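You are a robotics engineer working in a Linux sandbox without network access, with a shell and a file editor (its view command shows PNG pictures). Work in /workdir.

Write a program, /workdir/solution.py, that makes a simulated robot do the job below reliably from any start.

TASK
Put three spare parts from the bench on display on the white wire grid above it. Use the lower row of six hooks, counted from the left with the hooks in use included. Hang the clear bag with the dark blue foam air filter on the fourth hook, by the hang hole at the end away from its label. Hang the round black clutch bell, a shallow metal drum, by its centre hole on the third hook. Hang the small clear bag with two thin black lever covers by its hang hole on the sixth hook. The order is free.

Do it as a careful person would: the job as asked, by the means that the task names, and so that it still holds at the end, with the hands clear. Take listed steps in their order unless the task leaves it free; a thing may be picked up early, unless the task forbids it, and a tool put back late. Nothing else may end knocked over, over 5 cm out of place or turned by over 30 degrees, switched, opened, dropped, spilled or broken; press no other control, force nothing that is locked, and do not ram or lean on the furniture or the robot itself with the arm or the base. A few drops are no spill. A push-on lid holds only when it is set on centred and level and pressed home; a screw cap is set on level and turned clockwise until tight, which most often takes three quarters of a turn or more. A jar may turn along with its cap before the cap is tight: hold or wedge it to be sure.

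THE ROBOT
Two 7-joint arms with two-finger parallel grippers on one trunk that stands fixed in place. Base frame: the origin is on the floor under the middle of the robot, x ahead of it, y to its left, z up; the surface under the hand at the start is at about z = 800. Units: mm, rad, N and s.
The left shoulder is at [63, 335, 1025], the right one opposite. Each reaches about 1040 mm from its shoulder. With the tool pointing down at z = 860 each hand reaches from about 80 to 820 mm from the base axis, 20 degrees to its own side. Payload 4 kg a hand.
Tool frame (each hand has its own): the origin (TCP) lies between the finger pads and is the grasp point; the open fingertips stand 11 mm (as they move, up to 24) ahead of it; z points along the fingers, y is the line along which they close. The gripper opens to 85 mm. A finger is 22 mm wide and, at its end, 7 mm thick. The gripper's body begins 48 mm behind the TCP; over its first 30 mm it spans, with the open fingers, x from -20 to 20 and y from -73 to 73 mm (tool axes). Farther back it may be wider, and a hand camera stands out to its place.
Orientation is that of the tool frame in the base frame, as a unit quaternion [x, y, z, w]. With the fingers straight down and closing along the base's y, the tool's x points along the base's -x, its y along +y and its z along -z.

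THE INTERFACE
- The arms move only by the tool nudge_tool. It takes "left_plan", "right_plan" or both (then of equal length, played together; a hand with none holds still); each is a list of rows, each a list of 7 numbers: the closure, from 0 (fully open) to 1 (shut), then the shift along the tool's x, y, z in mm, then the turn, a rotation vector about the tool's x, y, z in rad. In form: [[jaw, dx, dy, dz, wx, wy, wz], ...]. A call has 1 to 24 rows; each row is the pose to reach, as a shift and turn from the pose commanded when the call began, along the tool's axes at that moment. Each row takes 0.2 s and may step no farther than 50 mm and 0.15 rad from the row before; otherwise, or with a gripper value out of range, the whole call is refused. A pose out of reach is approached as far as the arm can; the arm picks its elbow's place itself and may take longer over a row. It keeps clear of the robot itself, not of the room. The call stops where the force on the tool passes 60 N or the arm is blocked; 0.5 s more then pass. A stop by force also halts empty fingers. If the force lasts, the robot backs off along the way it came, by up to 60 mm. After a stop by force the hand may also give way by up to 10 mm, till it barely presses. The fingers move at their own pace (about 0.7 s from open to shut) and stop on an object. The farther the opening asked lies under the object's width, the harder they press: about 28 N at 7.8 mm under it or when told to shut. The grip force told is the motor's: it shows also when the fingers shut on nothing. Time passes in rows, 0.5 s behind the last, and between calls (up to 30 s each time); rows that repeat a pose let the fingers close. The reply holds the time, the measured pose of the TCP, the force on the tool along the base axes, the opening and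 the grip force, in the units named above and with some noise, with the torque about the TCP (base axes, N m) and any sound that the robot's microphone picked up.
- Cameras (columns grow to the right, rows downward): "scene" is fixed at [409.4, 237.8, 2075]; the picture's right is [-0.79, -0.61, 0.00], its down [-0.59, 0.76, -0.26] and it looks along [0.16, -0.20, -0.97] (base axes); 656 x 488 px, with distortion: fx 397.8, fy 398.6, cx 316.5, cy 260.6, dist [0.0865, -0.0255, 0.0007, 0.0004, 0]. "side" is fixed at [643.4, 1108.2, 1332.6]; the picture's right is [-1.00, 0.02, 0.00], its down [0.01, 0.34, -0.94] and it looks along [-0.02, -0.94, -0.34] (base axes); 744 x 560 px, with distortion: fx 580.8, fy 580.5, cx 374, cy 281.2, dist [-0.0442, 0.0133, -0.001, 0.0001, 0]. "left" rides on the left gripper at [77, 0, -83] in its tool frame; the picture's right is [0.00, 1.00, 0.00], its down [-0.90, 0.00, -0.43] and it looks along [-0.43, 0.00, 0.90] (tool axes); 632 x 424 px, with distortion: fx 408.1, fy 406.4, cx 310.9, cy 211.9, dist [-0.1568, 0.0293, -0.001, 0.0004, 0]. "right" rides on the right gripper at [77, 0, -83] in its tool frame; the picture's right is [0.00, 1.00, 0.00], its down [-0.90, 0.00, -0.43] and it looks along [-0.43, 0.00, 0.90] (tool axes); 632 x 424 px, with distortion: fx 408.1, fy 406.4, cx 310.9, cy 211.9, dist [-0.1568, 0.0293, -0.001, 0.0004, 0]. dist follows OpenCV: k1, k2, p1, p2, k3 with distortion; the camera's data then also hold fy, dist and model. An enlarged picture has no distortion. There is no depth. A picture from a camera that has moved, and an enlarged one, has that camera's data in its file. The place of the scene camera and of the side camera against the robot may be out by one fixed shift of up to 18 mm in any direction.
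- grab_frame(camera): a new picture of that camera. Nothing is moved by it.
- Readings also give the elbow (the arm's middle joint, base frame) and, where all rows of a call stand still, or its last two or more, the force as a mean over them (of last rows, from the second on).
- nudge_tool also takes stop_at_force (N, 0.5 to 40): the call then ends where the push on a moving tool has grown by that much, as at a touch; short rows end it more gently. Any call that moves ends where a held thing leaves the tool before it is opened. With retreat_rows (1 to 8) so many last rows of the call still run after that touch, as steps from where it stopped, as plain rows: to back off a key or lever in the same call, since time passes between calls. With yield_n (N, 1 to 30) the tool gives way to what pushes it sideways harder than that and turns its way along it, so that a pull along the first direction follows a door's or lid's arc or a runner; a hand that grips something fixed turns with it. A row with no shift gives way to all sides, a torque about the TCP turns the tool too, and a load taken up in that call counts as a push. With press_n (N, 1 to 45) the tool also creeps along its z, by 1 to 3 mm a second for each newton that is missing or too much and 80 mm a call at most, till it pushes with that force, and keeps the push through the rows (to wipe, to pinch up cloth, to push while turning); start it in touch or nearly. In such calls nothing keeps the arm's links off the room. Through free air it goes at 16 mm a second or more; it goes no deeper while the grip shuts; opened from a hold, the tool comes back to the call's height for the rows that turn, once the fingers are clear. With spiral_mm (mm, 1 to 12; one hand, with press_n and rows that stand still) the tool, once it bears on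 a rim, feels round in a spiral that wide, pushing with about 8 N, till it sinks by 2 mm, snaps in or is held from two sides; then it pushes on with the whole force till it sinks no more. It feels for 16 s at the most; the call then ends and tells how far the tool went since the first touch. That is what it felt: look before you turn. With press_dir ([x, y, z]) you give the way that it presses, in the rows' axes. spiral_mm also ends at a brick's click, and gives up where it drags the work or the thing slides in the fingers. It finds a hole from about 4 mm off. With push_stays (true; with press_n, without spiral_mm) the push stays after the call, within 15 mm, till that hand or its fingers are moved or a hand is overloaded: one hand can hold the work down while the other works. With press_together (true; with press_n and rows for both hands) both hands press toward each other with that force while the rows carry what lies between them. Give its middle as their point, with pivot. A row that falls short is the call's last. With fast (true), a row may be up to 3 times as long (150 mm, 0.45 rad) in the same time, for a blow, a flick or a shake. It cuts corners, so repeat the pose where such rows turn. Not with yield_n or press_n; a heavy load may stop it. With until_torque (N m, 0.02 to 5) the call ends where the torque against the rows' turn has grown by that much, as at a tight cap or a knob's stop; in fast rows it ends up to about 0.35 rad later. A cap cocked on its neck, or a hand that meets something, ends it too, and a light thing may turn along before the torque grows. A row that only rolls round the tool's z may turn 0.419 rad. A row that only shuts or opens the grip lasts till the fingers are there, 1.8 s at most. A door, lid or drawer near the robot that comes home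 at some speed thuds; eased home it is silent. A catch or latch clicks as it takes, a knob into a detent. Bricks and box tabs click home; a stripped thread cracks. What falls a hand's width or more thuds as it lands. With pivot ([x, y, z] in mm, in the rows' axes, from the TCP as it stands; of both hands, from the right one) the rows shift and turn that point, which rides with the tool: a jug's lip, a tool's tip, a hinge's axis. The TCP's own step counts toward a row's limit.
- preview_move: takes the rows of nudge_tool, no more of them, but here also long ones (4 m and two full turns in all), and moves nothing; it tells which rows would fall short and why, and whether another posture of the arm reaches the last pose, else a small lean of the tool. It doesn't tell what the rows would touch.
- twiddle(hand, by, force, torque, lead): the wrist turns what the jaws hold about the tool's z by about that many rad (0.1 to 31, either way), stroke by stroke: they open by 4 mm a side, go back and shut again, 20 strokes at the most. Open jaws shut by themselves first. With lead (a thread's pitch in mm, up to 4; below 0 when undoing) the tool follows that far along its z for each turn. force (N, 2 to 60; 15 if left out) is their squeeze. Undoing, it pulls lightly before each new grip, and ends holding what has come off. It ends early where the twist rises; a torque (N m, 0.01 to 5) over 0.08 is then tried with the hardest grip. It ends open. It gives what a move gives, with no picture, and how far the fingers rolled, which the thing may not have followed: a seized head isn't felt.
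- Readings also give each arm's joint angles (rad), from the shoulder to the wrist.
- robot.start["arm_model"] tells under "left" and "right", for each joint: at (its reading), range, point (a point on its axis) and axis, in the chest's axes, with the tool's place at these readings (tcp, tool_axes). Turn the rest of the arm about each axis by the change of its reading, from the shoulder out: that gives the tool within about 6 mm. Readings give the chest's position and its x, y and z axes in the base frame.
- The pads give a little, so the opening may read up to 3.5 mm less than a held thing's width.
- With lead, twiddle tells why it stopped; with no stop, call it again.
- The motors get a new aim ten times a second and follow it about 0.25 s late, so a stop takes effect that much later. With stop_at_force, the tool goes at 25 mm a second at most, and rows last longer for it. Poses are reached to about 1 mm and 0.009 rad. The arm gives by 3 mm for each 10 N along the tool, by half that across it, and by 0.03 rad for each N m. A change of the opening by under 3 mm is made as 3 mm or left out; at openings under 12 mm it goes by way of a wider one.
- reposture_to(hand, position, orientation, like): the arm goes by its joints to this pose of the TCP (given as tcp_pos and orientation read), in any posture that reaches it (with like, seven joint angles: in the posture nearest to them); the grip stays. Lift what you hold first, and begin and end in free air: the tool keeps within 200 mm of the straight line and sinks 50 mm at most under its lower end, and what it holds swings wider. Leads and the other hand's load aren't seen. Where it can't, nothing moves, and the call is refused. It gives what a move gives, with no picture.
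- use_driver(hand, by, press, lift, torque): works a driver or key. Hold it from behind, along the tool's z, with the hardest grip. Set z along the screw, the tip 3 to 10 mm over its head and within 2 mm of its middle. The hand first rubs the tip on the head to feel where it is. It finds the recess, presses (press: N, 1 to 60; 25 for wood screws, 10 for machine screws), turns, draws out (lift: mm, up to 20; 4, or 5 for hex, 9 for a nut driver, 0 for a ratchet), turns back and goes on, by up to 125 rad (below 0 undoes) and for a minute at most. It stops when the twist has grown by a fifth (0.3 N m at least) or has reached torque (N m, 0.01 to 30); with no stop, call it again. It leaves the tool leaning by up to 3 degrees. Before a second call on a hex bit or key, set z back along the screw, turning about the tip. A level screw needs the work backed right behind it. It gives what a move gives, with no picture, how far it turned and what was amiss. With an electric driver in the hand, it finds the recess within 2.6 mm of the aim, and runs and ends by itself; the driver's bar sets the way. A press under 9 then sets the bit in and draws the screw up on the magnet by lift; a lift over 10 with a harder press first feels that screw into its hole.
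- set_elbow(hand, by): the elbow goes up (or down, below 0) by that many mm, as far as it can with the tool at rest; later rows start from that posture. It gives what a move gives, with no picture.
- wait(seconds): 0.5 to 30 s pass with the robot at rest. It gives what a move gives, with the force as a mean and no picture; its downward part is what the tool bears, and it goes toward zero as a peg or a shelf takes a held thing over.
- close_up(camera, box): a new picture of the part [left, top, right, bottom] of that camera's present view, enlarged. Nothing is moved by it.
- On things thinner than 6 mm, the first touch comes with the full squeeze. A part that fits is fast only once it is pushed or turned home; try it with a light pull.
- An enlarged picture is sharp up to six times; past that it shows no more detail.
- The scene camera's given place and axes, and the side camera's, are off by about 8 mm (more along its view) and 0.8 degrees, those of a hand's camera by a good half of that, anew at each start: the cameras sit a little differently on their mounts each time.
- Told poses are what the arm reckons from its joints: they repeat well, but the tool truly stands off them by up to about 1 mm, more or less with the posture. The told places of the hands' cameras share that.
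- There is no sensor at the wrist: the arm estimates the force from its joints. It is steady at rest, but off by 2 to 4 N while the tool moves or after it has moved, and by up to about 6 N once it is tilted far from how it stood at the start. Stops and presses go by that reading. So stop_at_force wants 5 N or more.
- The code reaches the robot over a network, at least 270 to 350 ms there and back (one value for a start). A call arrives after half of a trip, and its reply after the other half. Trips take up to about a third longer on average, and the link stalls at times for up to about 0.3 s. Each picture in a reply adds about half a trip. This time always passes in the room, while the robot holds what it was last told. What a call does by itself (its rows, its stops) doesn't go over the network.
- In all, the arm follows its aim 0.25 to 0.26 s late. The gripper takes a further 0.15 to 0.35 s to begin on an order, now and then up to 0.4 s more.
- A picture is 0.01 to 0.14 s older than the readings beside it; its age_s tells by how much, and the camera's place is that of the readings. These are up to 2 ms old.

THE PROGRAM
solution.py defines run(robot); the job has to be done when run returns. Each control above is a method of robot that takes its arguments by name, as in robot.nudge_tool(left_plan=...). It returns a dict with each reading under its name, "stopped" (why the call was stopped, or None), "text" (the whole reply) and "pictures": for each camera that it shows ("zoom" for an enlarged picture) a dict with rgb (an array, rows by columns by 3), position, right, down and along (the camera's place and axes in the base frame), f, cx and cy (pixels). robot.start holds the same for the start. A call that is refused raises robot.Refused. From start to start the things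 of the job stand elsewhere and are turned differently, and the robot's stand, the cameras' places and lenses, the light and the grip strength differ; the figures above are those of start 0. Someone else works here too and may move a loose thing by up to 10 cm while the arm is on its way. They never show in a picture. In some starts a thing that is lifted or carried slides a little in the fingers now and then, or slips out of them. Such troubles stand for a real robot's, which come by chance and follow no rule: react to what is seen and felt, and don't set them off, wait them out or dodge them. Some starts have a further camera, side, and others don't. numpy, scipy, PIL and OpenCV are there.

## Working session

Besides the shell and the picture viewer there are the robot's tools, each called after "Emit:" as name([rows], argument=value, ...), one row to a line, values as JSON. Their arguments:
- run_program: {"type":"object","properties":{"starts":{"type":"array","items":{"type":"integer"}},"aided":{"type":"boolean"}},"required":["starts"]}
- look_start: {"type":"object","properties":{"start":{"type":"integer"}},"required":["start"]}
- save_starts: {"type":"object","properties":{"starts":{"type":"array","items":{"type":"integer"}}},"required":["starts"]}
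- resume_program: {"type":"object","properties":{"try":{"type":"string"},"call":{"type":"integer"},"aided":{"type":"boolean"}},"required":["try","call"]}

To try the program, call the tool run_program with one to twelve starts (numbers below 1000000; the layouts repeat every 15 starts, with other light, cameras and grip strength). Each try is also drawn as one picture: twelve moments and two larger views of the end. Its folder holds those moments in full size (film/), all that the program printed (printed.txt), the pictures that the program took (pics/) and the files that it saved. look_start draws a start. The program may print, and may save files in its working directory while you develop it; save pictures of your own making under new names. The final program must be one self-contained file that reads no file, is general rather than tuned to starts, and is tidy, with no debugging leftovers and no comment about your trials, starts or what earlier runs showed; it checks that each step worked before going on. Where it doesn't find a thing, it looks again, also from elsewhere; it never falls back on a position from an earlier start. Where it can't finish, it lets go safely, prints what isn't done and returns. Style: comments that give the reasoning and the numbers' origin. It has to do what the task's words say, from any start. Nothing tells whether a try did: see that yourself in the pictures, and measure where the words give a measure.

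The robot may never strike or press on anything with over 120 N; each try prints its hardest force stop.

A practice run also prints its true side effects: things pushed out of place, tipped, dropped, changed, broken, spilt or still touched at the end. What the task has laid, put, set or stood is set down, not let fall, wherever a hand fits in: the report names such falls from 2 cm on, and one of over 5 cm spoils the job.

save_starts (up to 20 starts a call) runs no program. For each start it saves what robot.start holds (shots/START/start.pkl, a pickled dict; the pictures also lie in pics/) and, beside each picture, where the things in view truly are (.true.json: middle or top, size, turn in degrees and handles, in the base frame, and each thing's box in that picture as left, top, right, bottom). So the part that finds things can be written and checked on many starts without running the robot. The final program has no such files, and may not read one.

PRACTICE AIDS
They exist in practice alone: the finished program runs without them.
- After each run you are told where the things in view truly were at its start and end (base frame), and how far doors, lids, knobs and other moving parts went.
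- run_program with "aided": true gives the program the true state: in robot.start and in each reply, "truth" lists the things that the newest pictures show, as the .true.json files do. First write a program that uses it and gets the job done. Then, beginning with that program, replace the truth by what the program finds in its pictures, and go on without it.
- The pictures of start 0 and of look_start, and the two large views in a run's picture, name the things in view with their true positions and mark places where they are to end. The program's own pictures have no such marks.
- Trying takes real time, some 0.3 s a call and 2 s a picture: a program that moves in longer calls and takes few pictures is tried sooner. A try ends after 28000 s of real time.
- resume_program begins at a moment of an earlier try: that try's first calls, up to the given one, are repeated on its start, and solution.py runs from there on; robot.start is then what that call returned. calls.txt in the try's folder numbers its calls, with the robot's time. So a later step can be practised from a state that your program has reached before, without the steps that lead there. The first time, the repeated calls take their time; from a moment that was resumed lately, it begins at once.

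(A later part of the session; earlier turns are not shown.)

```bash
cd /workdir && cat src/45_parts.py src/50_arm.py
```

```text
# ------------------------------------------------------------------ the parts

BENCH = 800.0


def corners(half_length, half_width):
    return np.array([[x, y, 0] for x in (-half_length, half_length) for y in (-half_width, half_width)])


class Part(Shape):
    """A part's frame lies in its middle, z up as it lies on the bench, x toward a bag's hang hole.

    All sizes were measured in close pictures. The bags keep their shape and their holes
    hardly show, so a bag's pose is read from the dark goods in it.
    """

    name, hook, side = "", 0, ""
    rest = 8.0              # height of the frame above the bench
    rim = 0.0               # height of the outline in the frame
    hole = np.zeros(3)      # middle of the hole
    bore = 1.0              # half its length
    play = 2.0              # half its width, less the wire's radius
    floor = 0.5             # height of what the fingertips come down on
    spare = -0.5            # what the tips keep from it once they are shut
    extent = np.zeros(3)    # corners of all that is looked at
    grasp = 0.0             # x of the grasp
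    width = 0.0             # what the opening reads on it
    gape = 85.0             # opening on the way down
    headings = np.arange(0, 180, 4) * DEG

    def rightness(self, view, where):
        """What speaks for this way round, apart from the outline."""
        return 0.0

    def colour_fits(self, colour, bench):
        """Black, against the wood."""
        return colour.max() < 0.75 * bench.max() and colour[2] < 1.6 * colour[0] + 10

    def core(self):
        """Some points well inside the dark area."""
        return np.array([[x, y, 0] for x in range(-28, 29, 4) for y in (-12, 12)])

    def candidates(self, view, count=3):
        """The poses on the bench at which the picture has most of the outline."""
        step, depth, margin = 2.5, 3.5, 36
        span = 1.1 * (view.eye[2] - BENCH) + margin * step
        middle = view.eye + view.camera[:3, 2] * (view.eye[2] - BENCH) / -view.camera[2, 2]
        xs, ys = (np.arange(middle[k] - span, middle[k] + span, step) for k in (0, 1))
        shade = self.shade(view, max(1.5 * view.scale_at(middle), 0.7))
        flat, inside = view.flatten(shade, pose((BENCH + self.rest + self.rim) * Z), xs, ys)
        outline = self.outline(3000 * Z)
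        outline = outline.only(np.linspace(0, len(outline.points) - 1, 44).astype(int))
        rows, columns = np.array(flat.shape) - 2 * margin
        scores = np.zeros((len(self.headings), rows, columns), np.float32)
        for score, heading in zip(scores, self.headings):
            outer, inner = (np.rint((outline.points + side * outline.bright) @ turn(Z * heading).T / step)
                            .astype(int)[:, :2] + margin for side in (depth, -depth))
            for (a, b), (c, d) in zip(outer, inner):
                score += capped(flat[a:a + rows, b:b + columns] - flat[c:c + rows, d:d + columns])
        best = scores.max(axis=0) * inside[margin:-margin, margin:-margin] / len(outline.points)
        best, found = cv2.GaussianBlur(best, (0, 0), 0.7), []
        # A whole outline scores 0.4.
        while len(found) < count and best.max() > 0.2:
            i, j = np.unravel_index(best.argmax(), best.shape)
            found.append(pose([xs[i + margin], ys[j + margin], BENCH + self.rest],
                              turn(Z * self.headings[scores[:, i, j].argmax()])))
            cv2.circle(best, (int(j), int(i)), 8, 0, -1)
        return found

    def has_colour(self, view, where):
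        pixels = view.project(place(where, self.core()))
        colour = np.array([np.median(sample(view.rgb[..., k], pixels)) for k in range(3)])
        return self.colour_fits(colour, np.percentile(view.rgb, 70, axis=(0, 1)))

    def fit_lying(self, view, guess):
        """The pose near the guess, the right way round, and the share of the outline met."""
        results = []
        for half_turn in (0, math.pi)[:min(2, len(self.headings))]:
            where = guess @ pose(axes=turn(Z * half_turn))
            shifts = twists(x=(-6, 6, 1.5), y=(-4.5, 4.5, 1.5), rz=(-3 * DEG, 3 * DEG, 1.5 * DEG))
            where = self.best_shift([view], where, shifts, depth=2.0)
            where, share = self.fit([view], where, [3, 3, 3, 0.02, 0.02, 0.05], (6, 4, 3, 2))
            results.append((share + self.rightness(view, where), share, where))
        _, share, where = max(results, key=lambda result: result[0])
        return where, share

    def fit_held(self, view, guess):
        """The pose near the guess for a part that may have slid between the pads and pivoted on them."""
        results = []
        wide = twists(x=(-24, 8, 2), z=(-12, 8, 2), ry=(-16 * DEG, 16 * DEG, 4 * DEG))
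        fine = twists(x=(-3, 3, 0.75), z=(-5, 5, 1), ry=(-6 * DEG, 6 * DEG, 2 * DEG))
        for where in (guess, self.best_shift([view], guess, wide, 1.5)):
            where = self.best_shift([view], where, fine, 0.6)
            results.append(self.fit([view], where, [3, 1, 3, 0.02, 0.08, 0.03], (4, 3, 2), near=1.2))
        return max(results, key=lambda result: result[1])


class Filter(Part):
    name, hook, side = "the air filter", 4, "left"
    solids = [rounded_box([2, 0, 0], [65.9, 39.95, 7.55], 6.7)]
    rest, hole, extent = 8.4, np.array([98.5, 0, 0]), corners(100, 45)
    # As near the middle as leaves the hole, and with it the hook, in the camera's view.
    grasp, width = 28.0, 80.0

    def rightness(self, view, where):
        """The white and blue label lies beyond the foam at the end away from the hole."""
        red, _, blue = cv2.split(view.rgb + 10)
        ends = [view.flatten(np.log(blue / red), where, sign * np.arange(76, 97), np.arange(-38, 39))[0]
                for sign in (-1, 1)]
        return 3 * (np.median(ends[0]) - np.median(ends[1]))

    def colour_fits(self, colour, bench):
        """Dark blue; the blue of the tray has far more green in it."""
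        red, green, blue = colour
        return blue > 1.2 * green and green - red < 0.5 * (blue - red)


class Covers(Part):
    name, hook, side = "the lever covers", 6, "right"
    # The covers taper away from the hole, which tells the way round.
    solids = [rod(y, [(47.5, 8.0), (-42, 6.85), (-44.3, 6.05), (-46.6, 3.7)]) for y in (-12, 12)]
    hole, extent = np.array([60.6, 0, 0]), corners(55, 25)
    width, gape = 40.0, 52.0


class Bell(Part):
    name, hook, side = "the clutch bell", 3, "left"
    rest = rim = 12.0
    # It is held by its hub, with both fingers in the drum: the bore then lies free between them.
    hole, bore, play, floor = np.array([0, 0, -3.0]), 9.0, 4.5, -9.0
    width, gape, spare, extent = 21.3, 42.0, 1.0, corners(45, 45)
    headings = np.zeros(1)

    def outline(self, eye):
        """The inner border of the rim, where the black inside meets the brighter edge."""
        cos, sin = circle(120)
        outward = np.column_stack([cos, sin, 0 * cos])
        return Outline(42.17 * outward + self.rim * Z, np.cross(Z, outward), outward)

    def sharp(self, view):
        """Bright tones are pressed together, or the rim's outer border, 1.3 mm off, would win."""
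        return view.warm / (view.warm + 15)

    def shade(self, view, blur):
        return cv2.GaussianBlur(self.sharp(view), (0, 0), blur)


# ------------------------------------------------------------------ the arms

class Arm:
    """One arm with its gripper and camera."""

    # From shoulder to wrist the stretched arm is 734 mm; the wrist lies 310 mm behind the TCP.
    REACH, HAND = 715.0, 310.0

    def __init__(self, robot, side):
        self.robot, self.side = robot, side
        self.sign = 1 if side == "left" else -1
        self.shoulder = np.array([63.0, 335.0 * self.sign, 1025.0])
        self.closure = 0.0
        self.note(robot.start)
        # Rows count from the commanded pose. Counting from the measured one would double the error.
        self.aim = self.pose
        self.first_picture = robot.start["pictures"][side]
        self.mount = self.told_mount = inv(self.pose) @ told_pose(self.first_picture)

    def note(self, reply):
        axes = Rotation.from_quat(reply[self.side + "_orientation"]).as_matrix()
        self.pose = pose(reply[self.side + "_tcp_pos"], axes)
        self.opening = reply[self.side + "_width"]

    def arrive(self, reply, target):
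        self.note(reply)
        distance, angle = gap(self.pose, target)
        self.aim = self.pose if reply["stopped"] or distance > 4 or angle > 0.04 else target
        return reply["stopped"]

    def view_of(self, picture):
        tool = told_pose(picture) @ inv(self.told_mount)
        return View(picture, tool @ self.mount, tool, self.opening)

    def look(self):
        return self.view_of(self.robot.grab_frame(camera=self.side)["pictures"][self.side])

    def look_closely(self, points, margin=25):
        """An enlarged picture round some points."""
        view = View(self.first_picture, self.pose @ self.mount)
        pixels = view.project(points)
        low, high = pixels.min(axis=0) - margin, pixels.max(axis=0) + margin
        half = min(np.max((high - low) / view.size), 1) * view.size / 2
        middle = np.clip((low + high) / 2, half, view.size - half)
        box = [int(round(value)) for value in (*(middle - half), *(middle + half))]
        return self.view_of(self.robot.close_up(camera=self.side, box=box)["pictures"]["zoom"])

    def play(self, poses, **options):
        """Go through the poses, one a row. Returns why the arm stopped short, or None."""
        # 20 rows of at most 0.14 rad stay under half a turn, where a rotation vector is unique.
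        for first in range(0, len(poses), 20):
            batch = poses[first:first + 20]
            steps = [inv(self.aim) @ target for target in batch]
            rows = [[self.closure, *step[:3, 3].tolist(), *rotvec_of(step).tolist()] for step in steps]
            stopped = self.arrive(self.robot.nudge_tool(**{self.side + "_plan": rows}, **options), batch[-1])
            if stopped:
                return stopped
            if gap(self.aim, batch[-1])[0] > 4:
                return "the pose is out of reach"
        return None

    def move(self, *targets, step=35.0, **options):
        """Go straight to each target in turn, by at most `step` mm a row."""
        poses = [self.aim]
        for target in targets:
            start = poses[-1]
            distance, angle = gap(start, target)
            count = max(1, math.ceil(distance / step), math.ceil(angle / min(0.12, step / 100)))
            spin = rotvec_of(inv(start) @ target)
            poses += [pose(start[:3, 3] + (target[:3, 3] - start[:3, 3]) * share,
                           start[:3, :3] @ turn(spin * share)) for share in np.arange(1, count + 1) / count]
        return self.play(poses[1:], **options)

    def grip(self, opening):
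        self.closure = float(np.clip(1 - opening / 85, 0, 1))
        self.play([self.aim] * 2)

    def wrist(self, target):
        """The wrist's place from the shoulder."""
        return place(target, -self.HAND * Z) - self.shoulder

    def within_reach(self, target):
        """The pose, drawn level toward the shoulder if the arm would fall short of it."""
        wrist = self.wrist(target)
        share = math.sqrt(max(self.REACH ** 2 - wrist[2] ** 2, 0)) / np.linalg.norm(wrist[:2])
        return pose(min(share - 1, 0) * wrist * [1, 1, 0]) @ target

    def bearing(self, target):
        x, y, _ = self.wrist(target)
        return math.atan2(y, x)

    def reposture(self, target, like):
        """Long ways go by the joints: along rows the posture drifts, even into joint limits."""
        reply = self.robot.reposture_to(
            hand=self.side, position=target[:3, 3].tolist(), like=[float(q) for q in like],
            orientation=Rotation.from_matrix(target[:3, :3]).as_quat().tolist())
        return self.arrive(reply, target)

    def over_bench(self, target):
        """Go to a pose with the fingers down, elbow up and the last joint taking the heading."""
        bearing = self.bearing(target)
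        roll = np.clip(wrap(heading_of(target) - bearing), -2.9, 2.9)
        return self.reposture(target, [-self.sign * bearing, 0.5, 0, 1.5, 0, 1.1, -self.sign * roll])

    def before_grid(self, target):
        """Go to a pose that faces the wall with the elbow swung out, so that the wrist stays bent."""
        return self.reposture(target, [-self.sign * self.bearing(target) - 0.6, 0.7, -1.0, 1.7, 1.9, 0.9, -1.4])

    def park(self):
        """Out to the arm's own side, clear of the other arm and of the work."""
        return self.over_bench(pose([380, 480 * self.sign, 1100], attitude(0)))
```

```bash
cd /workdir && cat src/60_job.py dev/dbg.py dev/use.py dev/mk.sh dev/lg.sh
```

```text
# ------------------------------------------------------------------ finding the hooks

# The hand meets a hook raised by 65 degrees: a hole then leans about as much against the
# stub (19 degrees) as against the level wire (25). It ends nearly level, the part upright.
MEET, UPRIGHT = 65 * DEG, 87 * DEG
HOOK = Hook()


def facing_tip(bend, tip_in_tool):
    """The pose of the raised hand that has the hook's tip at the given place in the tool's frame."""
    axes = attitude(0, MEET)
    return pose(bend + TIP - axes @ np.array(tip_in_tool, float), axes)


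def stand_off(bend):
    """Where the hand waits before a hook; even the long bag swings clear of everything there."""
    return facing_tip(bend, [60, 0, 170])


def survey_row(arms, free):
    """Rough places of the six hooks, from pictures taken along the wall."""
    views = []
    # Steps unlike the hooks' pitch, and two heights, keep different hooks from lining up.
    for places in ([(520, 1190), (410, 1240), (300, 1190), (190, 1240), (80, 1190)],
                   [(570, 1260), (465, 1170), (355, 1260), (245, 1170), (135, 1260)]):
        for arm, shift in ((arms["left"], 0), (arms["right"], -440)):
            for y, z in places:
                arm.before_grid(pose([700, y + shift, z], attitude(0, 78 * DEG)))
                views.append(arm.look())
            arm.park()
        bends = find_row(views, free)
        if bends is not None:
            return bends
    raise Trouble("the row of hooks was not found")


def measure_hook(arm, rough):
    """The bend of a hook, measured in the posture in which the part will meet it.

    The arm's own error of up to 2 mm changes with the posture; this way it cancels.
    """
    for sideways in (1.0, 0.7):
        arm.before_grid(stand_off(rough))
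        views = []
        for tip in ([45, 80 * sideways, 110], [45, -80 * sideways, 110]):
            arm.move(facing_tip(rough, tip))
            views.append(arm.look_closely(rough + [TIP - 35 * X, 70 * X], margin=40))
        where = HOOK.best_shift(views, pose(rough), twists(x=(-36, 36, 2), y=(-6, 6, 1), z=(-6, 6, 1)), 1.2)
        bend, views = where[:3, 3], []
        for tip in ([50, 55 * sideways, 50], [15, 0, 60], [50, -55 * sideways, 50], [58, 0, 40]):
            arm.move(facing_tip(bend, tip))
            views.append(arm.look_closely(bend + [TIP, 0 * X, 35 * X]))
        where = HOOK.best_shift(views, where, twists(x=(-4, 4, 0.5), y=(-3, 3, 0.5), z=(-3, 3, 0.5)), 0.6)
        where, share = HOOK.fit(views, where, [2, 2, 2, 0.003, 0.003, 0.005], (8, 6, 5), near=3)
        arm.move(stand_off(bend))
        if share > 0.65:
            return where[:3, 3]
    raise Trouble("its hook was not seen clearly")


# ------------------------------------------------------------------ picking a part up

def grasp_pose(part, where, height):
    """The hand straight over the grasp, with the camera toward the hole and the TCP at `height`."""
    x, y, _ = place(where, part.grasp * X)
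    heading = heading_of(where) if len(part.headings) > 1 else 0.0
    return pose([x, y, height], attitude(heading))


def spot(arm, part):
    """The part's pose if it lies in the camera's present view, else None."""
    view = arm.look()
    results = [part.fit_lying(view, guess) for guess in part.candidates(view)]
    results = [(where, share) for where, share in results if share > 0.55 and part.has_colour(view, where)]
    for where, _ in sorted(results, key=lambda result: -result[1])[:2]:
        close = arm.look_closely(place(where, part.extent))
        where, share = part.fit_lying(close, where)
        if share > 0.6:
            return where
    return None


def search(arm, part, hint):
    """Look for the part where it was last, then all over the arm's side of the bench."""
    spots = [(480, 250), (650, 250), (480, 0), (480, 480), (650, 0), (330, 250), (650, 480), (330, -100)]
    spots = [(x, y * arm.sign) for x, y in spots]
    for x, y in ([] if hint is None else [hint[:2]]) + spots:
        # Raised by 15 degrees, the camera has the spot in the clear part of its view.
        arm.over_bench(arm.within_reach(pose([x - 30, y, 1130], attitude(0, 15 * DEG))))
        where = spot(arm, part)
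        if where is not None:
            return where
    raise Trouble("it was not found on the bench")


def still_there(arm, part, where):
    """The refined pose if the part still lies as it did, else None."""
    view = arm.look()
    where = part.best_shift([view], where, twists(x=(-4, 4, 1), y=(-4, 4, 1)), 1.5)
    where, share = part.fit([view], where, [2, 2, 2, 0.02, 0.02, 0.03], (6, 4, 3), near=1.2)
    return where if share > 0.6 else None


def hover_over(arm, part, where):
    """Bring the hand over the part till two looks agree, since it may be moved meanwhile."""
    for _ in range(5):
        arm.over_bench(arm.within_reach(grasp_pose(part, where, BENCH + 190)))
        before, where = where, spot(arm, part)
        if where is None:
            return None
        distance, angle = gap(grasp_pose(part, before, 0), grasp_pose(part, where, 0))
        if distance < 25 and angle < 0.5:
            return where
    return None


def pick(arm, part, where):
    """Grasp the part and lift it. Returns its pose in the hand, or None where that failed."""
    where = hover_over(arm, part, where)
    if where is None:
        return None
    arm.closure = 1 - part.gape / 85
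    # The fingertips stop 25 mm over the top of the part for a last look.
    arm.move(grasp_pose(part, where, where[2, 3] + part.rest + 25 + fingertip(part.gape)))
    where = still_there(arm, part, where)
    if where is None:
        return None
    # The grip is only as deep as the bag's seam lets it be, so the depth is felt, not reckoned.
    touch = where[2, 3] + part.floor + fingertip(part.gape)
    arm.move(grasp_pose(part, where, touch + 22), step=15)
    arm.move(grasp_pose(part, where, touch - 6), step=8, stop_at_force=6)
    if abs(arm.pose[2, 3] - touch) > 5 or still_there(arm, part, where) is None:
        return None
    # The tips swing forward as they shut.
    arm.move(pose(Z * (fingertip(part.width) - fingertip(part.gape) + part.spare)) @ arm.aim)
    arm.grip(0)
    held = inv(arm.pose) @ where
    if abs(arm.opening - part.width) > 3.5:
        return None
    if arm.move(arm.within_reach(pose(Z * 75) @ arm.aim), step=20) or abs(arm.opening - part.width) > 3.5:
        return None
    return held


# ------------------------------------------------------------------ hanging a part up

def see_in_hand(arm, part, held):
    """The part's present pose in the hand, or None."""
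    if abs(arm.opening - part.width) > 5:
        return None
    view = arm.look()
    where, share = part.fit_held(view, view.tool @ held)
    return inv(view.tool) @ where if share > 0.55 else None


def threaded(part, bend, depth):
    """The part's pose with its hole `depth` mm past the bend, the wire amid its bore."""
    axes = turn(-Y * np.interp(depth, [0, 22], [MEET, UPRIGHT]))
    up, _, out = (WIRE @ axes).T
    within = up[np.abs(out + depth) <= part.bore]
    height = (within.min() + within.max()) / 2 if len(within) else up[0]
    return pose(bend + axes @ ([height, 0, -depth] - part.hole), axes)


def hand_for(target, part, held):
    """The hand that brings the hole to its place in `target`. Of the part's turn only the pitch is undone."""
    pivot = math.atan2(held[2, 0], held[0, 0])
    axes = target[:3, :3] @ attitude(0) @ turn(Y * pivot)
    return pose(place(target, part.hole) - axes @ place(held, part.hole), axes)


def wire_in_hole(part, where, bend):
    """How far the wire passes beside the hole's middle, and how far its tip has come through."""
    wire = place(inv(where), bend + WIRE) - part.hole
    return np.linalg.norm(wire, axis=1).min(), wire[0, 2] + part.bore


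def thread(arm, part, bend, held):
    """Lead the hole over the hook's tip. Returns the pose in the hand, and whether the wire is in."""
    start = -np.linalg.norm(TIP) - part.bore

    def at(depth):
        return hand_for(threaded(part, bend, depth), part, held)

    arm.move(at(start - 30), at(start - 10), step=25)
    # Any slide on the way here shows now; the arm is re-aimed till the part has stayed put.
    for _ in range(3):
        before, held = held, see_in_hand(arm, part, held)
        if held is None:
            return None, False
        if np.linalg.norm(place(before, part.hole) - place(held, part.hole)) < 2.5:
            break
        arm.move(at(start - 10), step=10)
    arm.move(*[at(depth) for depth in np.arange(start - 7, 0.1, 1.5)], step=4, stop_at_force=8)
    held = see_in_hand(arm, part, held)
    if held is None:
        return None, False
    beside, through = wire_in_hole(part, arm.pose @ held, bend)
    return held, beside < part.play + 1.5 and through > 6


def hang(arm, part, bend, held):
    """Carry the part to its hook and leave it there. Returns whether it was let go on the wire."""
    for _ in range(4):
        arm.before_grid(stand_off(bend))
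        held = see_in_hand(arm, part, held)
        if held is None:
            return False
        held, on_wire = thread(arm, part, bend, held)
        if on_wire:
            break
        arm.move(arm.aim @ pose(-40 * Z), step=8)
        if held is None:
            return False
    else:
        return False
    way = [hand_for(threaded(part, bend, depth), part, held) for depth in np.arange(2, 35, 2.0)]
    # The part is set down on the wire before the fingers open.
    arm.move(*way, pose(-part.play * Z) @ way[-1], step=5, stop_at_force=12)
    arm.grip(min(part.gape + 10, 85))
    arm.move(arm.aim @ pose(-30 * Z), step=8)
    return True


def hangs(arm, part, bend):
    """Whether the part is seen to hang on the wire by its hole."""
    for tip in ([50, 0, 130], [20, 0, 190]):
        arm.move(facing_tip(bend, tip))
        arm.grip(85)
        view = arm.look()
        axes = turn(-Y * 90 * DEG)
        on_wire = pose(bend + 34 * X - part.play * Z, axes)
        where = on_wire @ pose(-part.hole)
        shifts = twists(x=(-4, 4, 2), y=(-8, 8, 2), z=(-30, 30, 5), rz=(-4 * DEG, 4 * DEG, 2 * DEG))
        where = part.best_shift([view], where, shifts, 2.5)
        where, share = part.fit([view], where, [3, 3, 10, 0.1, 0.1, 0.05])
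        if share > 0.55 and wire_in_hole(part, where, bend)[0] < part.play + 5:
            return True
    return False


def display(arm, part, rough):
    """Get one part from the bench onto its hook."""
    bend, hint = measure_hook(arm, rough), None
    for _ in range(8):
        where = search(arm, part, hint)
        hint = where[:3, 3]
        held = pick(arm, part, where)
        if held is None:
            arm.grip(part.gape)
            arm.move(arm.within_reach(pose(Z * (BENCH + 190 - arm.aim[2, 3])) @ arm.aim))
            arm.grip(85)
            continue
        if hang(arm, part, bend, held) and hangs(arm, part, bend):
            return
        arm.grip(85)
    raise Trouble("it kept getting away")


def run(robot):
    arms = {side: Arm(robot, side) for side in ("left", "right")}
    parts = [Filter(), Bell(), Covers()]
    for arm in arms.values():
        arm.mount, _ = calibrate(arm.first_picture, arm.told_mount)
    arms["right"].park()
    row = survey_row(arms, [part.hook for part in parts])
    for part in parts:
        arm = arms[part.side]
        try:
            display(arm, part, row[part.hook - 1])
            print(f"{part.name} hangs on hook {part.hook}")
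        except Trouble as trouble:
            print(f"not done: {part.name}: {trouble}")
        arm.park()

# ---- development only
import pickle, builtins, time, functools, traceback
_n=[0]; _log=open('log.txt','w'); _last={}; _stack=[]
np.set_printoptions(linewidth=250,suppress=True,precision=1)
def log(*a): print(' '*len(_stack)+' '.join(str(x) for x in a),file=_log,flush=True)
def P(m): return f"{m[:3,3]}{rotvec_of(m)/DEG}"
def show(x):
    if isinstance(x,np.ndarray) and x.shape==(4,4): return P(x)
    if isinstance(x,(tuple,list)): return '('+', '.join(show(y) for y in x)+')'
    if isinstance(x,(float,np.floating)): return f'{x:.3g}'
    return str(x)
def truth(part):
    k={'Filter':'air','Covers':'lever','Bell':'clutch'}[type(part).__name__]
    t=[x for x in _last.get('truth') or [] if x['name'].startswith(k)]
    return t[0] if t else None
_note=Arm.note
def note(self,r): _note(self,r); _last.update(r)
Arm.note=note
_vo=Arm.view_of
def view_of(self,p):
    v=_vo(self,p); _n[0]+=1; name=f"v{_n[0]:03d}_{_stack[0] if _stack else ''}_{_stack[-1] if _stack else ''}"
    q={k:x for k,x in p.items() if k!='rgb'}; q['png']=cv2.imencode('.jpg',np.asarray(p['rgb'])[...,::-1],[1,97,cv2.IMWRITE_JPEG_SAMPLING_FACTOR,cv2.IMWRITE_JPEG_SAMPLING_FACTOR_444])[1]
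    pickle.dump(dict(picture=q,camera=v.camera,tool=v.tool,opening=v.opening,read={k:x for k,x in _last.items() if k not in('pictures','text')}),open(name+'.pkl','wb'))
    log('pic',name); return v
Arm.view_of=view_of
_arr=Arm.arrive
def arrive(self,r,t):
    s=_arr(self,r,t); log('.',self.side[0],'t',r['t'],t[:3,3],'e',self.pose[:3,3]-t[:3,3],'F',r[self.side+'_ft_force'],'w',self.opening,'q',' '.join(f'{q:.2f}' for q in r[self.side+'_joint angles']),(s or '')[:75],[l for l in r['text'].split('\n') if 'sound' in l or 'hear' in l] or ''); return s
Arm.arrive=arrive
def traced(name):
    f=globals()[name]
    def g(*a,**k):
        part=[x for x in a if isinstance(x,Part)]
        _stack.append(type(part[0]).__name__ if part and not _stack else name); t0=time.process_time()
        try: r=f(*a,**k)
        except Exception as e:
            log('EXC',name,repr(e)); raise
        finally: _stack.pop()
        extra=''
        if part and truth(part[0]):
            t=truth(part[0]); extra=f"TRUE {t['centre']} yaw {t['yaw']+90} tilt {t.get('tilt')}"
            if name=='see_in_hand': extra=f"TRUE in hand {place(inv(a[0].pose),t['centre'])} tilt {t.get('tilt')}"
        if name=='see_in_hand' and r is not None: extra=f"hole {place(r,part[0].hole)} turn {rotvec_of(pose(axes=attitude(0))@r)/DEG} "+extra; log('=',name,r[:3,3],extra)
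        else: log('=',name,show(r),extra,f'cpu {time.process_time()-t0:.1f}')
        return r
    globals()[name]=g
for _f in 'calibrate find_row survey_row measure_hook spot search still_there hover_over pick see_in_hand wire_in_hole thread hang hangs display'.split(): traced(_f)
_fit=Shape.fit
def fit(self,views,guess,*a,**k):
    r=_fit(self,views,guess,*a,**k); log('fit',type(self).__name__,P(r[0]),f'share {r[1]:.2f}','moved',P(inv(guess)@r[0])); return r
Shape.fit=fit
import glob, os, sys, time
exec(''.join(open(f).read() for f in sorted(glob.glob('/workdir/src/[1-4]*.py'))))
sys.path.insert(0,"/workdir/dev")
from vis import load, pk, montage, save, stretch
import pickle, json
np.set_printoptions(linewidth=200,suppress=True,precision=2)
def toolpose(r,h): return pose(r[h+'_tcp_pos'],Rotation.from_quat(r[h+'_orientation']).as_matrix())
NOM=pose([76.6,0,-83.1],Rotation.from_matrix(np.array([[0,1,0],[-.9037,0,-.4282],[-.4282,0,.9037]]).T).as_matrix())
_c={}
def mount(run,h):
    if (run,h) not in _c:
        ps=[p for p in pk(f'{run}/x*.pkl') if 'dist' in p and np.linalg.norm(p['position']-p['read'][h+'_tcp_pos'])<135 and p['rgb'].shape[0]==424]
        ms=np.array([inv(toolpose(p['read'],h))@told_pose(p) for p in ps])
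        told=pose(np.median(ms[:,:3,3],0),Rotation.from_matrix(ms[:,:3,:3]).mean().as_matrix())
        _c[run,h]=told,calibrate(load(f'{run}/pics/000_{h}.png'),told)[0]
    return _c[run,h]
def views(run,name,h):
    out=[]; told,true=mount(run,h)
    for p in pk(f'{run}/x*_{name}.pkl'):
        v=View(p,told_pose(p)@inv(told)@true); v.tool=told_pose(p)@inv(told); v.read=p['read']; v.opening=p['read'][h+'_width']; out.append(v)
    return out
def u8(a): return np.clip(a,0,255).astype(np.uint8)
def tpose(t): return pose(t['centre'],turn(Z*(t['yaw']+90)*DEG))
def tr(r,name): return [x for x in r['truth'] if x['name'].startswith(name)][0]
def dots(v,pts,S=2,col=(255,0,0),im=None,r=1):
    if im is None: im=cv2.resize(u8(v.rgb),None,fx=S,fy=S,interpolation=cv2.INTER_CUBIC)
    for u in np.reshape(pts,(-1,2)): cv2.circle(im,tuple(int(k) for k in (u+.5)*S),r,col,-1)
    return im
def vs(pattern):
    out=[]
    for f in sorted(glob.glob('/workdir/runs/'+pattern+'.pkl')):
        d=pickle.load(open(f,'rb'))
        if 'png' in d['picture']: d['picture']['rgb']=cv2.imdecode(d['picture']['png'],1)[...,::-1]
        v=View(d['picture'],d['camera']); v.tool=d['tool']; v.opening=d['opening']; v.read=d['read']; v.file=f[14:]; out.append(v)
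    return out
def in_tool(v):
    w=View(v.picture,inv(v.tool)@v.camera); w.tool=np.eye(4); w.opening=v.opening; w.file=v.file; w.read=v.read; return w
cd /workdir && cat src/*.py dev/dbg.py > solution.py && python3 -c "import ast;ast.parse(open('solution.py').read())"
# usage: lg.sh run  -> condensed log
grep -v "pic v\|^ *fit \|calibrate" /workdir/runs/$1/log.txt | awk '/^ *\. /{ if ($0 ~ /stopped|sound|hear/) print; next} {print}' | cut -c1-${2:-200}
```

```bash
cd /workdir && ls runs && ls runs/010_start6 | head -100 | tr '\n' ' ' && grep -n "Covers" runs/010_start6/log.txt | head -30 && cat dev/vis.py
```

```text
002_start1
003_start0
004_start0
005_start0
006_start0
006_start3
006_start6
006_start8
007_start0
007_start6
008_start0
009_start6
010_start6
calls.txt film film.png log.txt pics printed.txt solution.py v001_survey_row_survey_row.pkl v002_survey_row_survey_row.pkl v003_survey_row_survey_row.pkl v004_survey_row_survey_row.pkl v005_survey_row_survey_row.pkl v006_survey_row_survey_row.pkl v007_survey_row_survey_row.pkl v008_survey_row_survey_row.pkl v009_survey_row_survey_row.pkl v010_survey_row_survey_row.pkl v011_Filter_measure_hook.pkl v012_Filter_measure_hook.pkl v013_Filter_measure_hook.pkl v014_Filter_measure_hook.pkl v015_Filter_measure_hook.pkl v016_Filter_measure_hook.pkl v017_Filter_spot.pkl v018_Filter_spot.pkl v019_Filter_spot.pkl v020_Filter_spot.pkl v021_Filter_spot.pkl v022_Filter_spot.pkl v023_Filter_still_there.pkl v024_Filter_still_there.pkl v025_Filter_see_in_hand.pkl v026_Filter_see_in_hand.pkl v027_Filter_see_in_hand.pkl v028_Filter_hangs.pkl v029_Bell_measure_hook.pkl v030_Bell_measure_hook.pkl v031_Bell_measure_hook.pkl v032_Bell_measure_hook.pkl v033_Bell_measure_hook.pkl v034_Bell_measure_hook.pkl v035_Bell_spot.pkl v036_Bell_spot.pkl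 v037_Bell_spot.pkl v038_Bell_spot.pkl v039_Bell_still_there.pkl v040_Bell_spot.pkl v041_Bell_spot.pkl v042_Bell_spot.pkl v043_Bell_spot.pkl v044_Bell_still_there.pkl v045_Bell_spot.pkl v046_Bell_spot.pkl v047_Bell_spot.pkl v048_Bell_spot.pkl v049_Bell_still_there.pkl v050_Bell_spot.pkl v051_Bell_spot.pkl v052_Bell_spot.pkl v053_Bell_spot.pkl v054_Bell_still_there.pkl v055_Bell_spot.pkl v056_Bell_spot.pkl v057_Bell_spot.pkl v058_Bell_spot.pkl v059_Bell_still_there.pkl v060_Bell_spot.pkl v061_Bell_spot.pkl v062_Bell_spot.pkl v063_Bell_spot.pkl v064_Bell_still_there.pkl v065_Bell_spot.pkl v066_Bell_spot.pkl v067_Bell_spot.pkl v068_Bell_spot.pkl v069_Bell_still_there.pkl v070_Bell_spot.pkl v071_Bell_spot.pkl v072_Bell_spot.pkl v073_Bell_spot.pkl v074_Bell_spot.pkl v075_Bell_spot.pkl v076_Bell_still_there.pkl v077_Covers_measure_hook.pkl v078_Covers_measure_hook.pkl v079_Covers_measure_hook.pkl v080_Covers_measure_hook.pkl v081_Covers_measure_hook.pkl v082_Covers_measure_hook.pkl v083_Covers_spot.pkl v084_Covers_spot.pkl v085_Covers_spot.pkl v086_Covers_spot.pkl v087_Covers_still_there.pkl v088_Covers_still_there.pkl v089_Covers_see_in_hand.pkl v090_Covers_see_in_hand.pkl v091_Covers_see_in_hand.pkl v092_Covers_see_in_hand.pkl v093_Covers_see_in_hand.pkl 334:  pic v077_Covers_measure_hook
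336:  pic v078_Covers_measure_hook
338:  pic v079_Covers_measure_hook
340:  pic v080_Covers_measure_hook
342:  pic v081_Covers_measure_hook
344:  pic v082_Covers_measure_hook
349:   pic v083_Covers_spot
350:   fit Covers [ 423.1 -133.5  806.9][ -2.8   0.8 175.6] share 0.89 moved [ 0.5 -0.4 -1.1][ 0.5  1.8 -0.3]
351:   fit Covers [ 420.1 -132.7  805.4][ 0.4  0.2 -4.8] share 0.57 moved [-0.5  0.9 -2.6][ 0.4  0.2 -0.8]
352:   pic v084_Covers_spot
353:   fit Covers [ 422.7 -133.9  807.8][ -2.1  -0.4 175.9] share 0.77 moved [0.4 0.5 1. ][-0.8 -0.4  0.2]
354:   fit Covers [ 419.  -133.   805.6][ 0.6 -1.7 -5.8] share 0.41 moved [-1.2  0.1 -1.1][ 1.1  0.1 -1.5]
358:    pic v085_Covers_spot
359:    fit Covers [ 421.3 -134.1  807.5][  1.6   0.2 176.2] share 0.93 moved [-0.6 -0.4 -0.5][ 0.2 -1.   0.2]
360:    fit Covers [ 419.6 -134.1  805.2][-0.2  3.5 -2.7] share 0.51 moved [ 1.9  0.3 -2.8][-0.3  3.5  1.3]
361:    fit Covers [ 435.1 -135.   807.6][ -0.9  -0.5 176.2] share 0.74 moved [ 1.2 -0.  -0.4][-0.4  0.6  0.2]
362:    fit Covers [ 433.2 -134.8  806.7][ 1.9  2.3 -2.7] share 0.54 moved [-1.6  0.1 -1.3][ 1.9  2.3 -0.2]
363:    pic v086_Covers_spot
364:    fit Covers [ 421.2 -133.7  808. ][  1.9   0.2 176.2] share 0.78 moved [ 0.1 -0.3  0.5][-0.  -0.2 -0. ]
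365:    fit Covers [ 419.6 -133.9  804.7][-0.2  5.4 -2.6] share 0.40 moved [ 1.3  0.1 -2.9][-0.2  4.4  1.2]
369:   pic v087_Covers_still_there
370:   fit Covers [ 421.4 -134.1  807.6][  0.7  -0.4 176.2] share 0.94 moved [ 0.8  0.3 -0.3][-0.4  0.8 -0. ]
374:   pic v088_Covers_still_there
375:   fit Covers [ 421.4 -134.   807.8][  0.4  -0.  176.3] share 0.86 moved [ 1.  -0.   0.1][0.2 0.2 0.1]
382:   pic v089_Covers_see_in_hand
383:   fit Covers [ 816.9 -273.1 1146.2][  0.4 -65.    0.5] share 0.89 moved [ 0.3 -0.5 -0.3][0.7 0.3 0.1]
384:   fit Covers [ 816.9 -273.1 1146.2][  0.4 -65.    0.5] share 0.89 moved [ 0.  -0.5 -0.3][0.7 0.3 0.1]
387:    pic v090_Covers_see_in_hand
388:    fit Covers [ 937.7 -274.1 1089.5][  0.4 -65.    0.5] share 0.87 moved [ 0. -0.  0.][-0.   0.   0.1]
389:    fit Covers [ 937.7 -274.1 1089.5][  0.4 -65.    0.5] share 0.87 moved [ 0.2 -0.   0.1][-0.   0.   0.1]
import numpy as np, cv2, pickle, json, glob
from PIL import Image
def load(path):
    d=json.load(open(path.replace('.png','.json')))
    for k in('position','right','down','along','dist'):
        if k in d: d[k]=np.array(d[k],float)
    d['rgb']=np.array(Image.open(path).convert('RGB')); return d
def proj(p,P):
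    P=np.asarray(P,float)-p['position']
    z=P@p['along']; x=P@p['right']/z; y=P@p['down']/z
    if 'dist' in p:
        k1,k2,p1,p2,k3=p['dist']; r=x*x+y*y; g=1+k1*r+k2*r*r+k3*r**3
        x,y=x*g+2*p1*x*y+p2*(r+2*x*x),y*g+p1*(r+2*y*y)+2*p2*x*y
    return np.stack([p['cx']+p['f']*x,p['cy']+p.get('fy',p['f'])*y],-1)
def ray(p,uv):
    K=np.array([[p['f'],0,p['cx']],[0,p.get('fy',p['f']),p['cy']],[0,0,1]])
    n=cv2.undistortPointsIter(np.array(uv,float).reshape(-1,1,2),K,np.array(p.get('dist',np.zeros(5))),None,None,(3,30,1e-9)).reshape(-1,2)
    d=n[:,:1]*p['right']+n[:,1:]*p['down']+p['along']
    return (d/np.linalg.norm(d,axis=1,keepdims=True)).reshape(np.shape(uv)[:-1]+(3,))
def rect(p,c,u,v,w,h,s):
    gx,gy=np.meshgrid((np.arange(w*s)+.5)/s-w/2,(np.arange(h*s)+.5)/s-h/2)
    uv=proj(p,np.array(c)+gx[...,None]*np.array(u)+gy[...,None]*np.array(v)).astype(np.float32)
    return cv2.remap(p['rgb'],uv[...,0],uv[...,1],cv2.INTER_CUBIC)
def save(a,path): Image.fromarray(a).save(path)
def montage(ims,cols,path,scale=1):
    ims=[np.array(Image.open(i).convert('RGB')) if isinstance(i,str) else i for i in ims]
    ims=[np.dstack([i]*3) if i.ndim==2 else i for i in ims]
    if scale!=1: ims=[cv2.resize(i,None,fx=scale,fy=scale,interpolation=cv2.INTER_AREA if scale<1 else cv2.INTER_CUBIC) for i in ims]
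    h=max(i.shape[0] for i in ims); w=max(i.shape[1] for i in ims); rows=-(-len(ims)//cols)
    W=np.zeros((rows*h,cols*w,3),np.uint8)
    for k,i in enumerate(ims): W[k//cols*h:k//cols*h+i.shape[0],k%cols*w:k%cols*w+i.shape[1]]=i
    save(W,path)
def stretch(a,lo=1,hi=99):
    a=a.astype(float); l,h=np.percentile(a,[lo,hi],axis=(0,1)); return np.clip((a-l)/(h-l+1e-6)*255,0,255).astype(np.uint8)
def pk(pattern):
    out=[]
    for f in sorted(glob.glob(pattern)):
        r=pickle.load(open(f,'rb')); p=list(r['pictures'].values())[0]; p['read']=r; p['file']=f; out.append(p)
    return out
```

```bash
cd /workdir && awk '/Covers_measure_hook/{f=1} f' runs/010_start6/log.txt | cut -c1-230 | head -70
```

```text
  pic v077_Covers_measure_hook
  . r t 346.9 [ 859.7 -356.  1142.9] e [-0.2 -0.2  0.4] F [-3.4, 2.3, 2.8] w 85.2 q -0.59 0.81 -1.10 1.33 1.67 0.54 -1.10  
  pic v078_Covers_measure_hook
  . r t 349.7 [ 906. -220. 1113.] e [-0.3  0.  -0.4] F [-3.4, 0.3, 3.5] w 85.2 q -0.23 0.92 -1.00 1.14 1.79 0.69 -1.24  
  pic v079_Covers_measure_hook
  . r t 352.2 [ 911.7 -275.  1149. ] e [ 0.3  1.1 -1. ] F [-3.1, 1.9, 2.9] w 85.2 q -0.33 0.90 -1.05 1.08 1.63 0.65 -1.02  
  pic v080_Covers_measure_hook
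  . r t 354.7 [ 906. -330. 1113.] e [-0.  -0.2  0.2] F [-1.4, 0.6, 1.8] w 85.2 q -0.45 0.92 -1.05 1.19 1.72 0.56 -1.10  
  pic v081_Covers_measure_hook
  . r t 356.4 [ 911.7 -275.  1101.5] e [-0.2 -0.6 -0.1] F [-2.6, 1.0, 3.4] w 85.2 q -0.33 0.93 -1.00 1.17 1.78 0.61 -1.21  
  pic v082_Covers_measure_hook
  fit Hook [ 982.3 -274.4 1128.8][-0.2  0.1 -0.3] share 0.65 moved [0.3 0.1 0.3][-0.2  0.1 -0.3]
  . r t 358.9 [ 793.  -275.  1154.7] e [-0.3  0.   0.2] F [-2.5, 1.4, 3.4] w 85.2 q -0.53 0.66 -1.11 1.55 1.78 0.64 -1.41  
 = measure_hook [ 982.3 -274.4 1128.8]  cpu 0.7
  . r t 364.8 [ 450. -250. 1130.] e [-0.2  0.5  0.1] F [-0.9, -0.1, -2.2] w 85.2 q -0.30 0.04 -0.57 1.59 0.09 1.27 -0.29  
   pic v083_Covers_spot
   fit Covers [ 423.1 -133.5  806.9][ -2.8   0.8 175.6] share 0.89 moved [ 0.5 -0.4 -1.1][ 0.5  1.8 -0.3]
   fit Covers [ 420.1 -132.7  805.4][ 0.4  0.2 -4.8] share 0.57 moved [-0.5  0.9 -2.6][ 0.4  0.2 -0.8]
   pic v084_Covers_spot
   fit Covers [ 422.7 -133.9  807.8][ -2.1  -0.4 175.9] share 0.77 moved [0.4 0.5 1. ][-0.8 -0.4  0.2]
   fit Covers [ 419.  -133.   805.6][ 0.6 -1.7 -5.8] share 0.41 moved [-1.2  0.1 -1.1][ 1.1  0.1 -1.5]
  = spot [ 422.7 -133.9  807.8][ -2.1  -0.4 175.9] TRUE [421.0, -134.0, 808.0] yaw 176.0 tilt 0 cpu 0.5
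 = search [ 422.7 -133.9  807.8][ -2.1  -0.4 175.9] TRUE [421.0, -134.0, 808.0] yaw 176.0 tilt 0 cpu 0.5
   . r t 375.3 [ 422.7 -133.9  990. ] e [ 0.  -0.  -0.1] F [-0.7, 1.4, -0.9] w 85.2 q 0.33 0.31 -0.21 1.68 0.07 1.15 2.50  
    pic v085_Covers_spot
    fit Covers [ 421.3 -134.1  807.5][  1.6   0.2 176.2] share 0.93 moved [-0.6 -0.4 -0.5][ 0.2 -1.   0.2]
    fit Covers [ 419.6 -134.1  805.2][-0.2  3.5 -2.7] share 0.51 moved [ 1.9  0.3 -2.8][-0.3  3.5  1.3]
    fit Covers [ 435.1 -135.   807.6][ -0.9  -0.5 176.2] share 0.74 moved [ 1.2 -0.  -0.4][-0.4  0.6  0.2]
    fit Covers [ 433.2 -134.8  806.7][ 1.9  2.3 -2.7] share 0.54 moved [-1.6  0.1 -1.3][ 1.9  2.3 -0.2]
    pic v086_Covers_spot
    fit Covers [ 421.2 -133.7  808. ][  1.9   0.2 176.2] share 0.78 moved [ 0.1 -0.3  0.5][-0.  -0.2 -0. ]
    fit Covers [ 419.6 -133.9  804.7][-0.2  5.4 -2.6] share 0.40 moved [ 1.3  0.1 -2.9][-0.2  4.4  1.2]
   = spot [ 421.2 -133.7  808. ][  1.9   0.2 176.2] TRUE [421.0, -134.0, 808.0] yaw 176.0 tilt 0 cpu 0.5
  = hover_over [ 421.2 -133.7  808. ][  1.9   0.2 176.2] TRUE [421.0, -134.0, 808.0] yaw 176.0 tilt 0 cpu 0.5
  . r t 378.4 [ 421.2 -133.7  861.2] e [-0.2  0.8 -0.1] F [0.4, -0.1, -1.1] w 52.4 q 0.37 0.49 -0.17 1.89 0.12 0.77 2.46  
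   pic v087_Covers_still_there
   fit Covers [ 421.4 -134.1  807.6][  0.7  -0.4 176.2] share 0.94 moved [ 0.8  0.3 -0.3][-0.4  0.8 -0. ]
  = still_there [ 421.4 -134.1  807.6][  0.7  -0.4 176.2] TRUE [421.0, -134.0, 808.0] yaw 176.0 tilt 0 cpu 0.1
  . r t 379.9 [ 421.4 -134.1  850.3] e [-0.6  0.3  0.3] F [-1.1, 0.9, -0.7] w 52.4 q 0.37 0.51 -0.17 1.90 0.13 0.74 2.46  
  . r t 382.1 [ 421.4 -134.1  822.3] e [0.5 0.6 7. ] F [-0.5, 0.1, 1.3] w 52.4 q 0.39 0.55 -0.14 1.93 0.12 0.68 2.46 stopped in row 4 (right hand): the force on the tool changed by as much as  
   pic v088_Covers_still_there
   fit Covers [ 421.4 -134.   807.8][  0.4  -0.  176.3] share 0.86 moved [ 1.  -0.   0.1][0.2 0.2 0.1]
  = still_there [ 421.4 -134.   807.8][  0.4  -0.  176.3] TRUE [421.0, -134.0, 808.0] yaw 176.0 tilt 0 cpu 0.1
  . r t 383.8 [ 421.9 -133.5  830.6] e [ 0.   0.1 -0.3] F [-0.7, 0.5, -0.2] w 52.4 q 0.39 0.55 -0.15 1.92 0.12 0.68 2.46  
  . r t 385.4 [ 421.9 -133.5  830.6] e [0.1 0.  0.7] F [-0.2, 1.0, 2.3] w 40.0 q 0.39 0.55 -0.15 1.93 0.12 0.68 2.47  
  . r t 387.1 [ 421.9 -133.5  905.6] e [-0.4 -0.8 -0. ] F [0.1, 1.9, -0.6] w 40.0 q 0.36 0.41 -0.19 1.83 0.10 0.90 2.49  
 = pick [ 0.5 -0.6 23.7][179.8   0.2  -0.7] TRUE [421.0, -134.0, 882.0] yaw 176.0 tilt 0 cpu 0.6
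  . r t 399.4 [ 793.3 -274.4 1155.4] e [0.7 0.  0.3] F [-2.9, 1.8, 1.1] w 40.0 q -0.52 0.65 -1.10 1.54 1.76 0.63 -1.40  
   pic v089_Covers_see_in_hand
   fit Covers [ 816.9 -273.1 1146.2][  0.4 -65.    0.5] share 0.89 moved [ 0.3 -0.5 -0.3][0.7 0.3 0.1]
   fit Covers [ 816.9 -273.1 1146.2][  0.4 -65.    0.5] share 0.89 moved [ 0.  -0.5 -0.3][0.7 0.3 0.1]
  = see_in_hand [ 0.1 -0.1 24. ] hole [60.7 -0.  23.8] turn [ 0.5 -0.1 -0. ] TRUE in hand [ 0.1 -0.3 23.1] tilt 65
   . r t 402.8 [ 914.8 -274.5 1098.1] e [-0.2 -0.5  0.5] F [-3.9, 0.8, 2.8] w 40.0 q -0.33 0.94 -0.99 1.16 1.78 0.60 -1.20  
    pic v090_Covers_see_in_hand
    fit Covers [ 937.7 -274.1 1089.5][  0.4 -65.    0.5] share 0.87 moved [ 0. -0.  0.][-0.   0.   0.1]
    fit Covers [ 937.7 -274.1 1089.5][  0.4 -65.    0.5] share 0.87 moved [ 0.2 -0.   0.1][-0.   0.   0.1]
   = see_in_hand [ 0.1 -0.  23.9] hole [60.7 -0.1 23.8] turn [ 0.4 -0.1  0. ] TRUE in hand [ 0.4  0.1 23.5] tilt 65
   . r t 406.1 [ 934.8 -274.5 1084.2] e [-10.4   0.6  12.1] F [-4.4, 0.9, 1.7] w 40.0 q -0.31 0.95 -0.98 1.13 1.78 0.59 -1.19 stopped in row 9 (right hand): the force on the tool changed by as much as  
    pic v091_Covers_see_in_hand
    fit Covers [ 947.5 -272.9 1087.4][  0.4 -65.8   0.3] share 0.91 moved [ 0.1 -0.   0.1][-0.2 -0.4  0. ]
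    fit Covers [ 947.5 -272.9 1087.4][  0.4 -65.8   0.3] share 0.91 moved [ 0.3 -0.   0.2][-0.2 -0.4  0. ]
   = see_in_hand [ 0.1 -0.  23.9] hole [60.7 -0.1 23.3] turn [ 0.3 -0.5  0. ] TRUE in hand [ 0.6  0.2 23.5] tilt 66
   = wire_in_hole (4.25, -2.22) TRUE [946.0, -274.0, 1087.0] yaw 0.0 tilt 66 cpu 0.0
  = thread ([ 0.1 -0.  23.9][-179.7    0.     0.8], False) TRUE [946.0, -274.0, 1087.0] yaw 0.0 tilt 66 cpu 0.3
  . r t 409.5 [ 888. -274. 1113.] e [-0.1 -0.7 -1.3] F [-1.7, 0.8, 1.4] w 40.0 q -0.36 0.87 -0.99 1.26 1.79 0.60 -1.27  
  . r t 411.3 [ 793.3 -274.4 1155.4] e [0.4 0.  0.2] F [-2.1, 1.3, 2.8] w 40.0 q -0.53 0.66 -1.11 1.54 1.78 0.64 -1.41  
   pic v092_Covers_see_in_hand
   fit Covers [ 816.8 -273.2 1146.9][  0.5 -65.6   0.2] share 0.90 moved [-0.  0. -1.][ 0.1  0.  -0. ]
   fit Covers [ 816.8 -273.2 1146.9][  0.5 -65.6   0.2] share 0.90 moved [0.2 0.  0.1][ 0.1  0.  -0. ]
  = see_in_hand [ 0.1 -0.1 23.8] hole [60.7 -0.  23.3] turn [ 0.4 -0.5 -0. ] TRUE in hand [ 0.3  0.6 23.4] tilt 66
```

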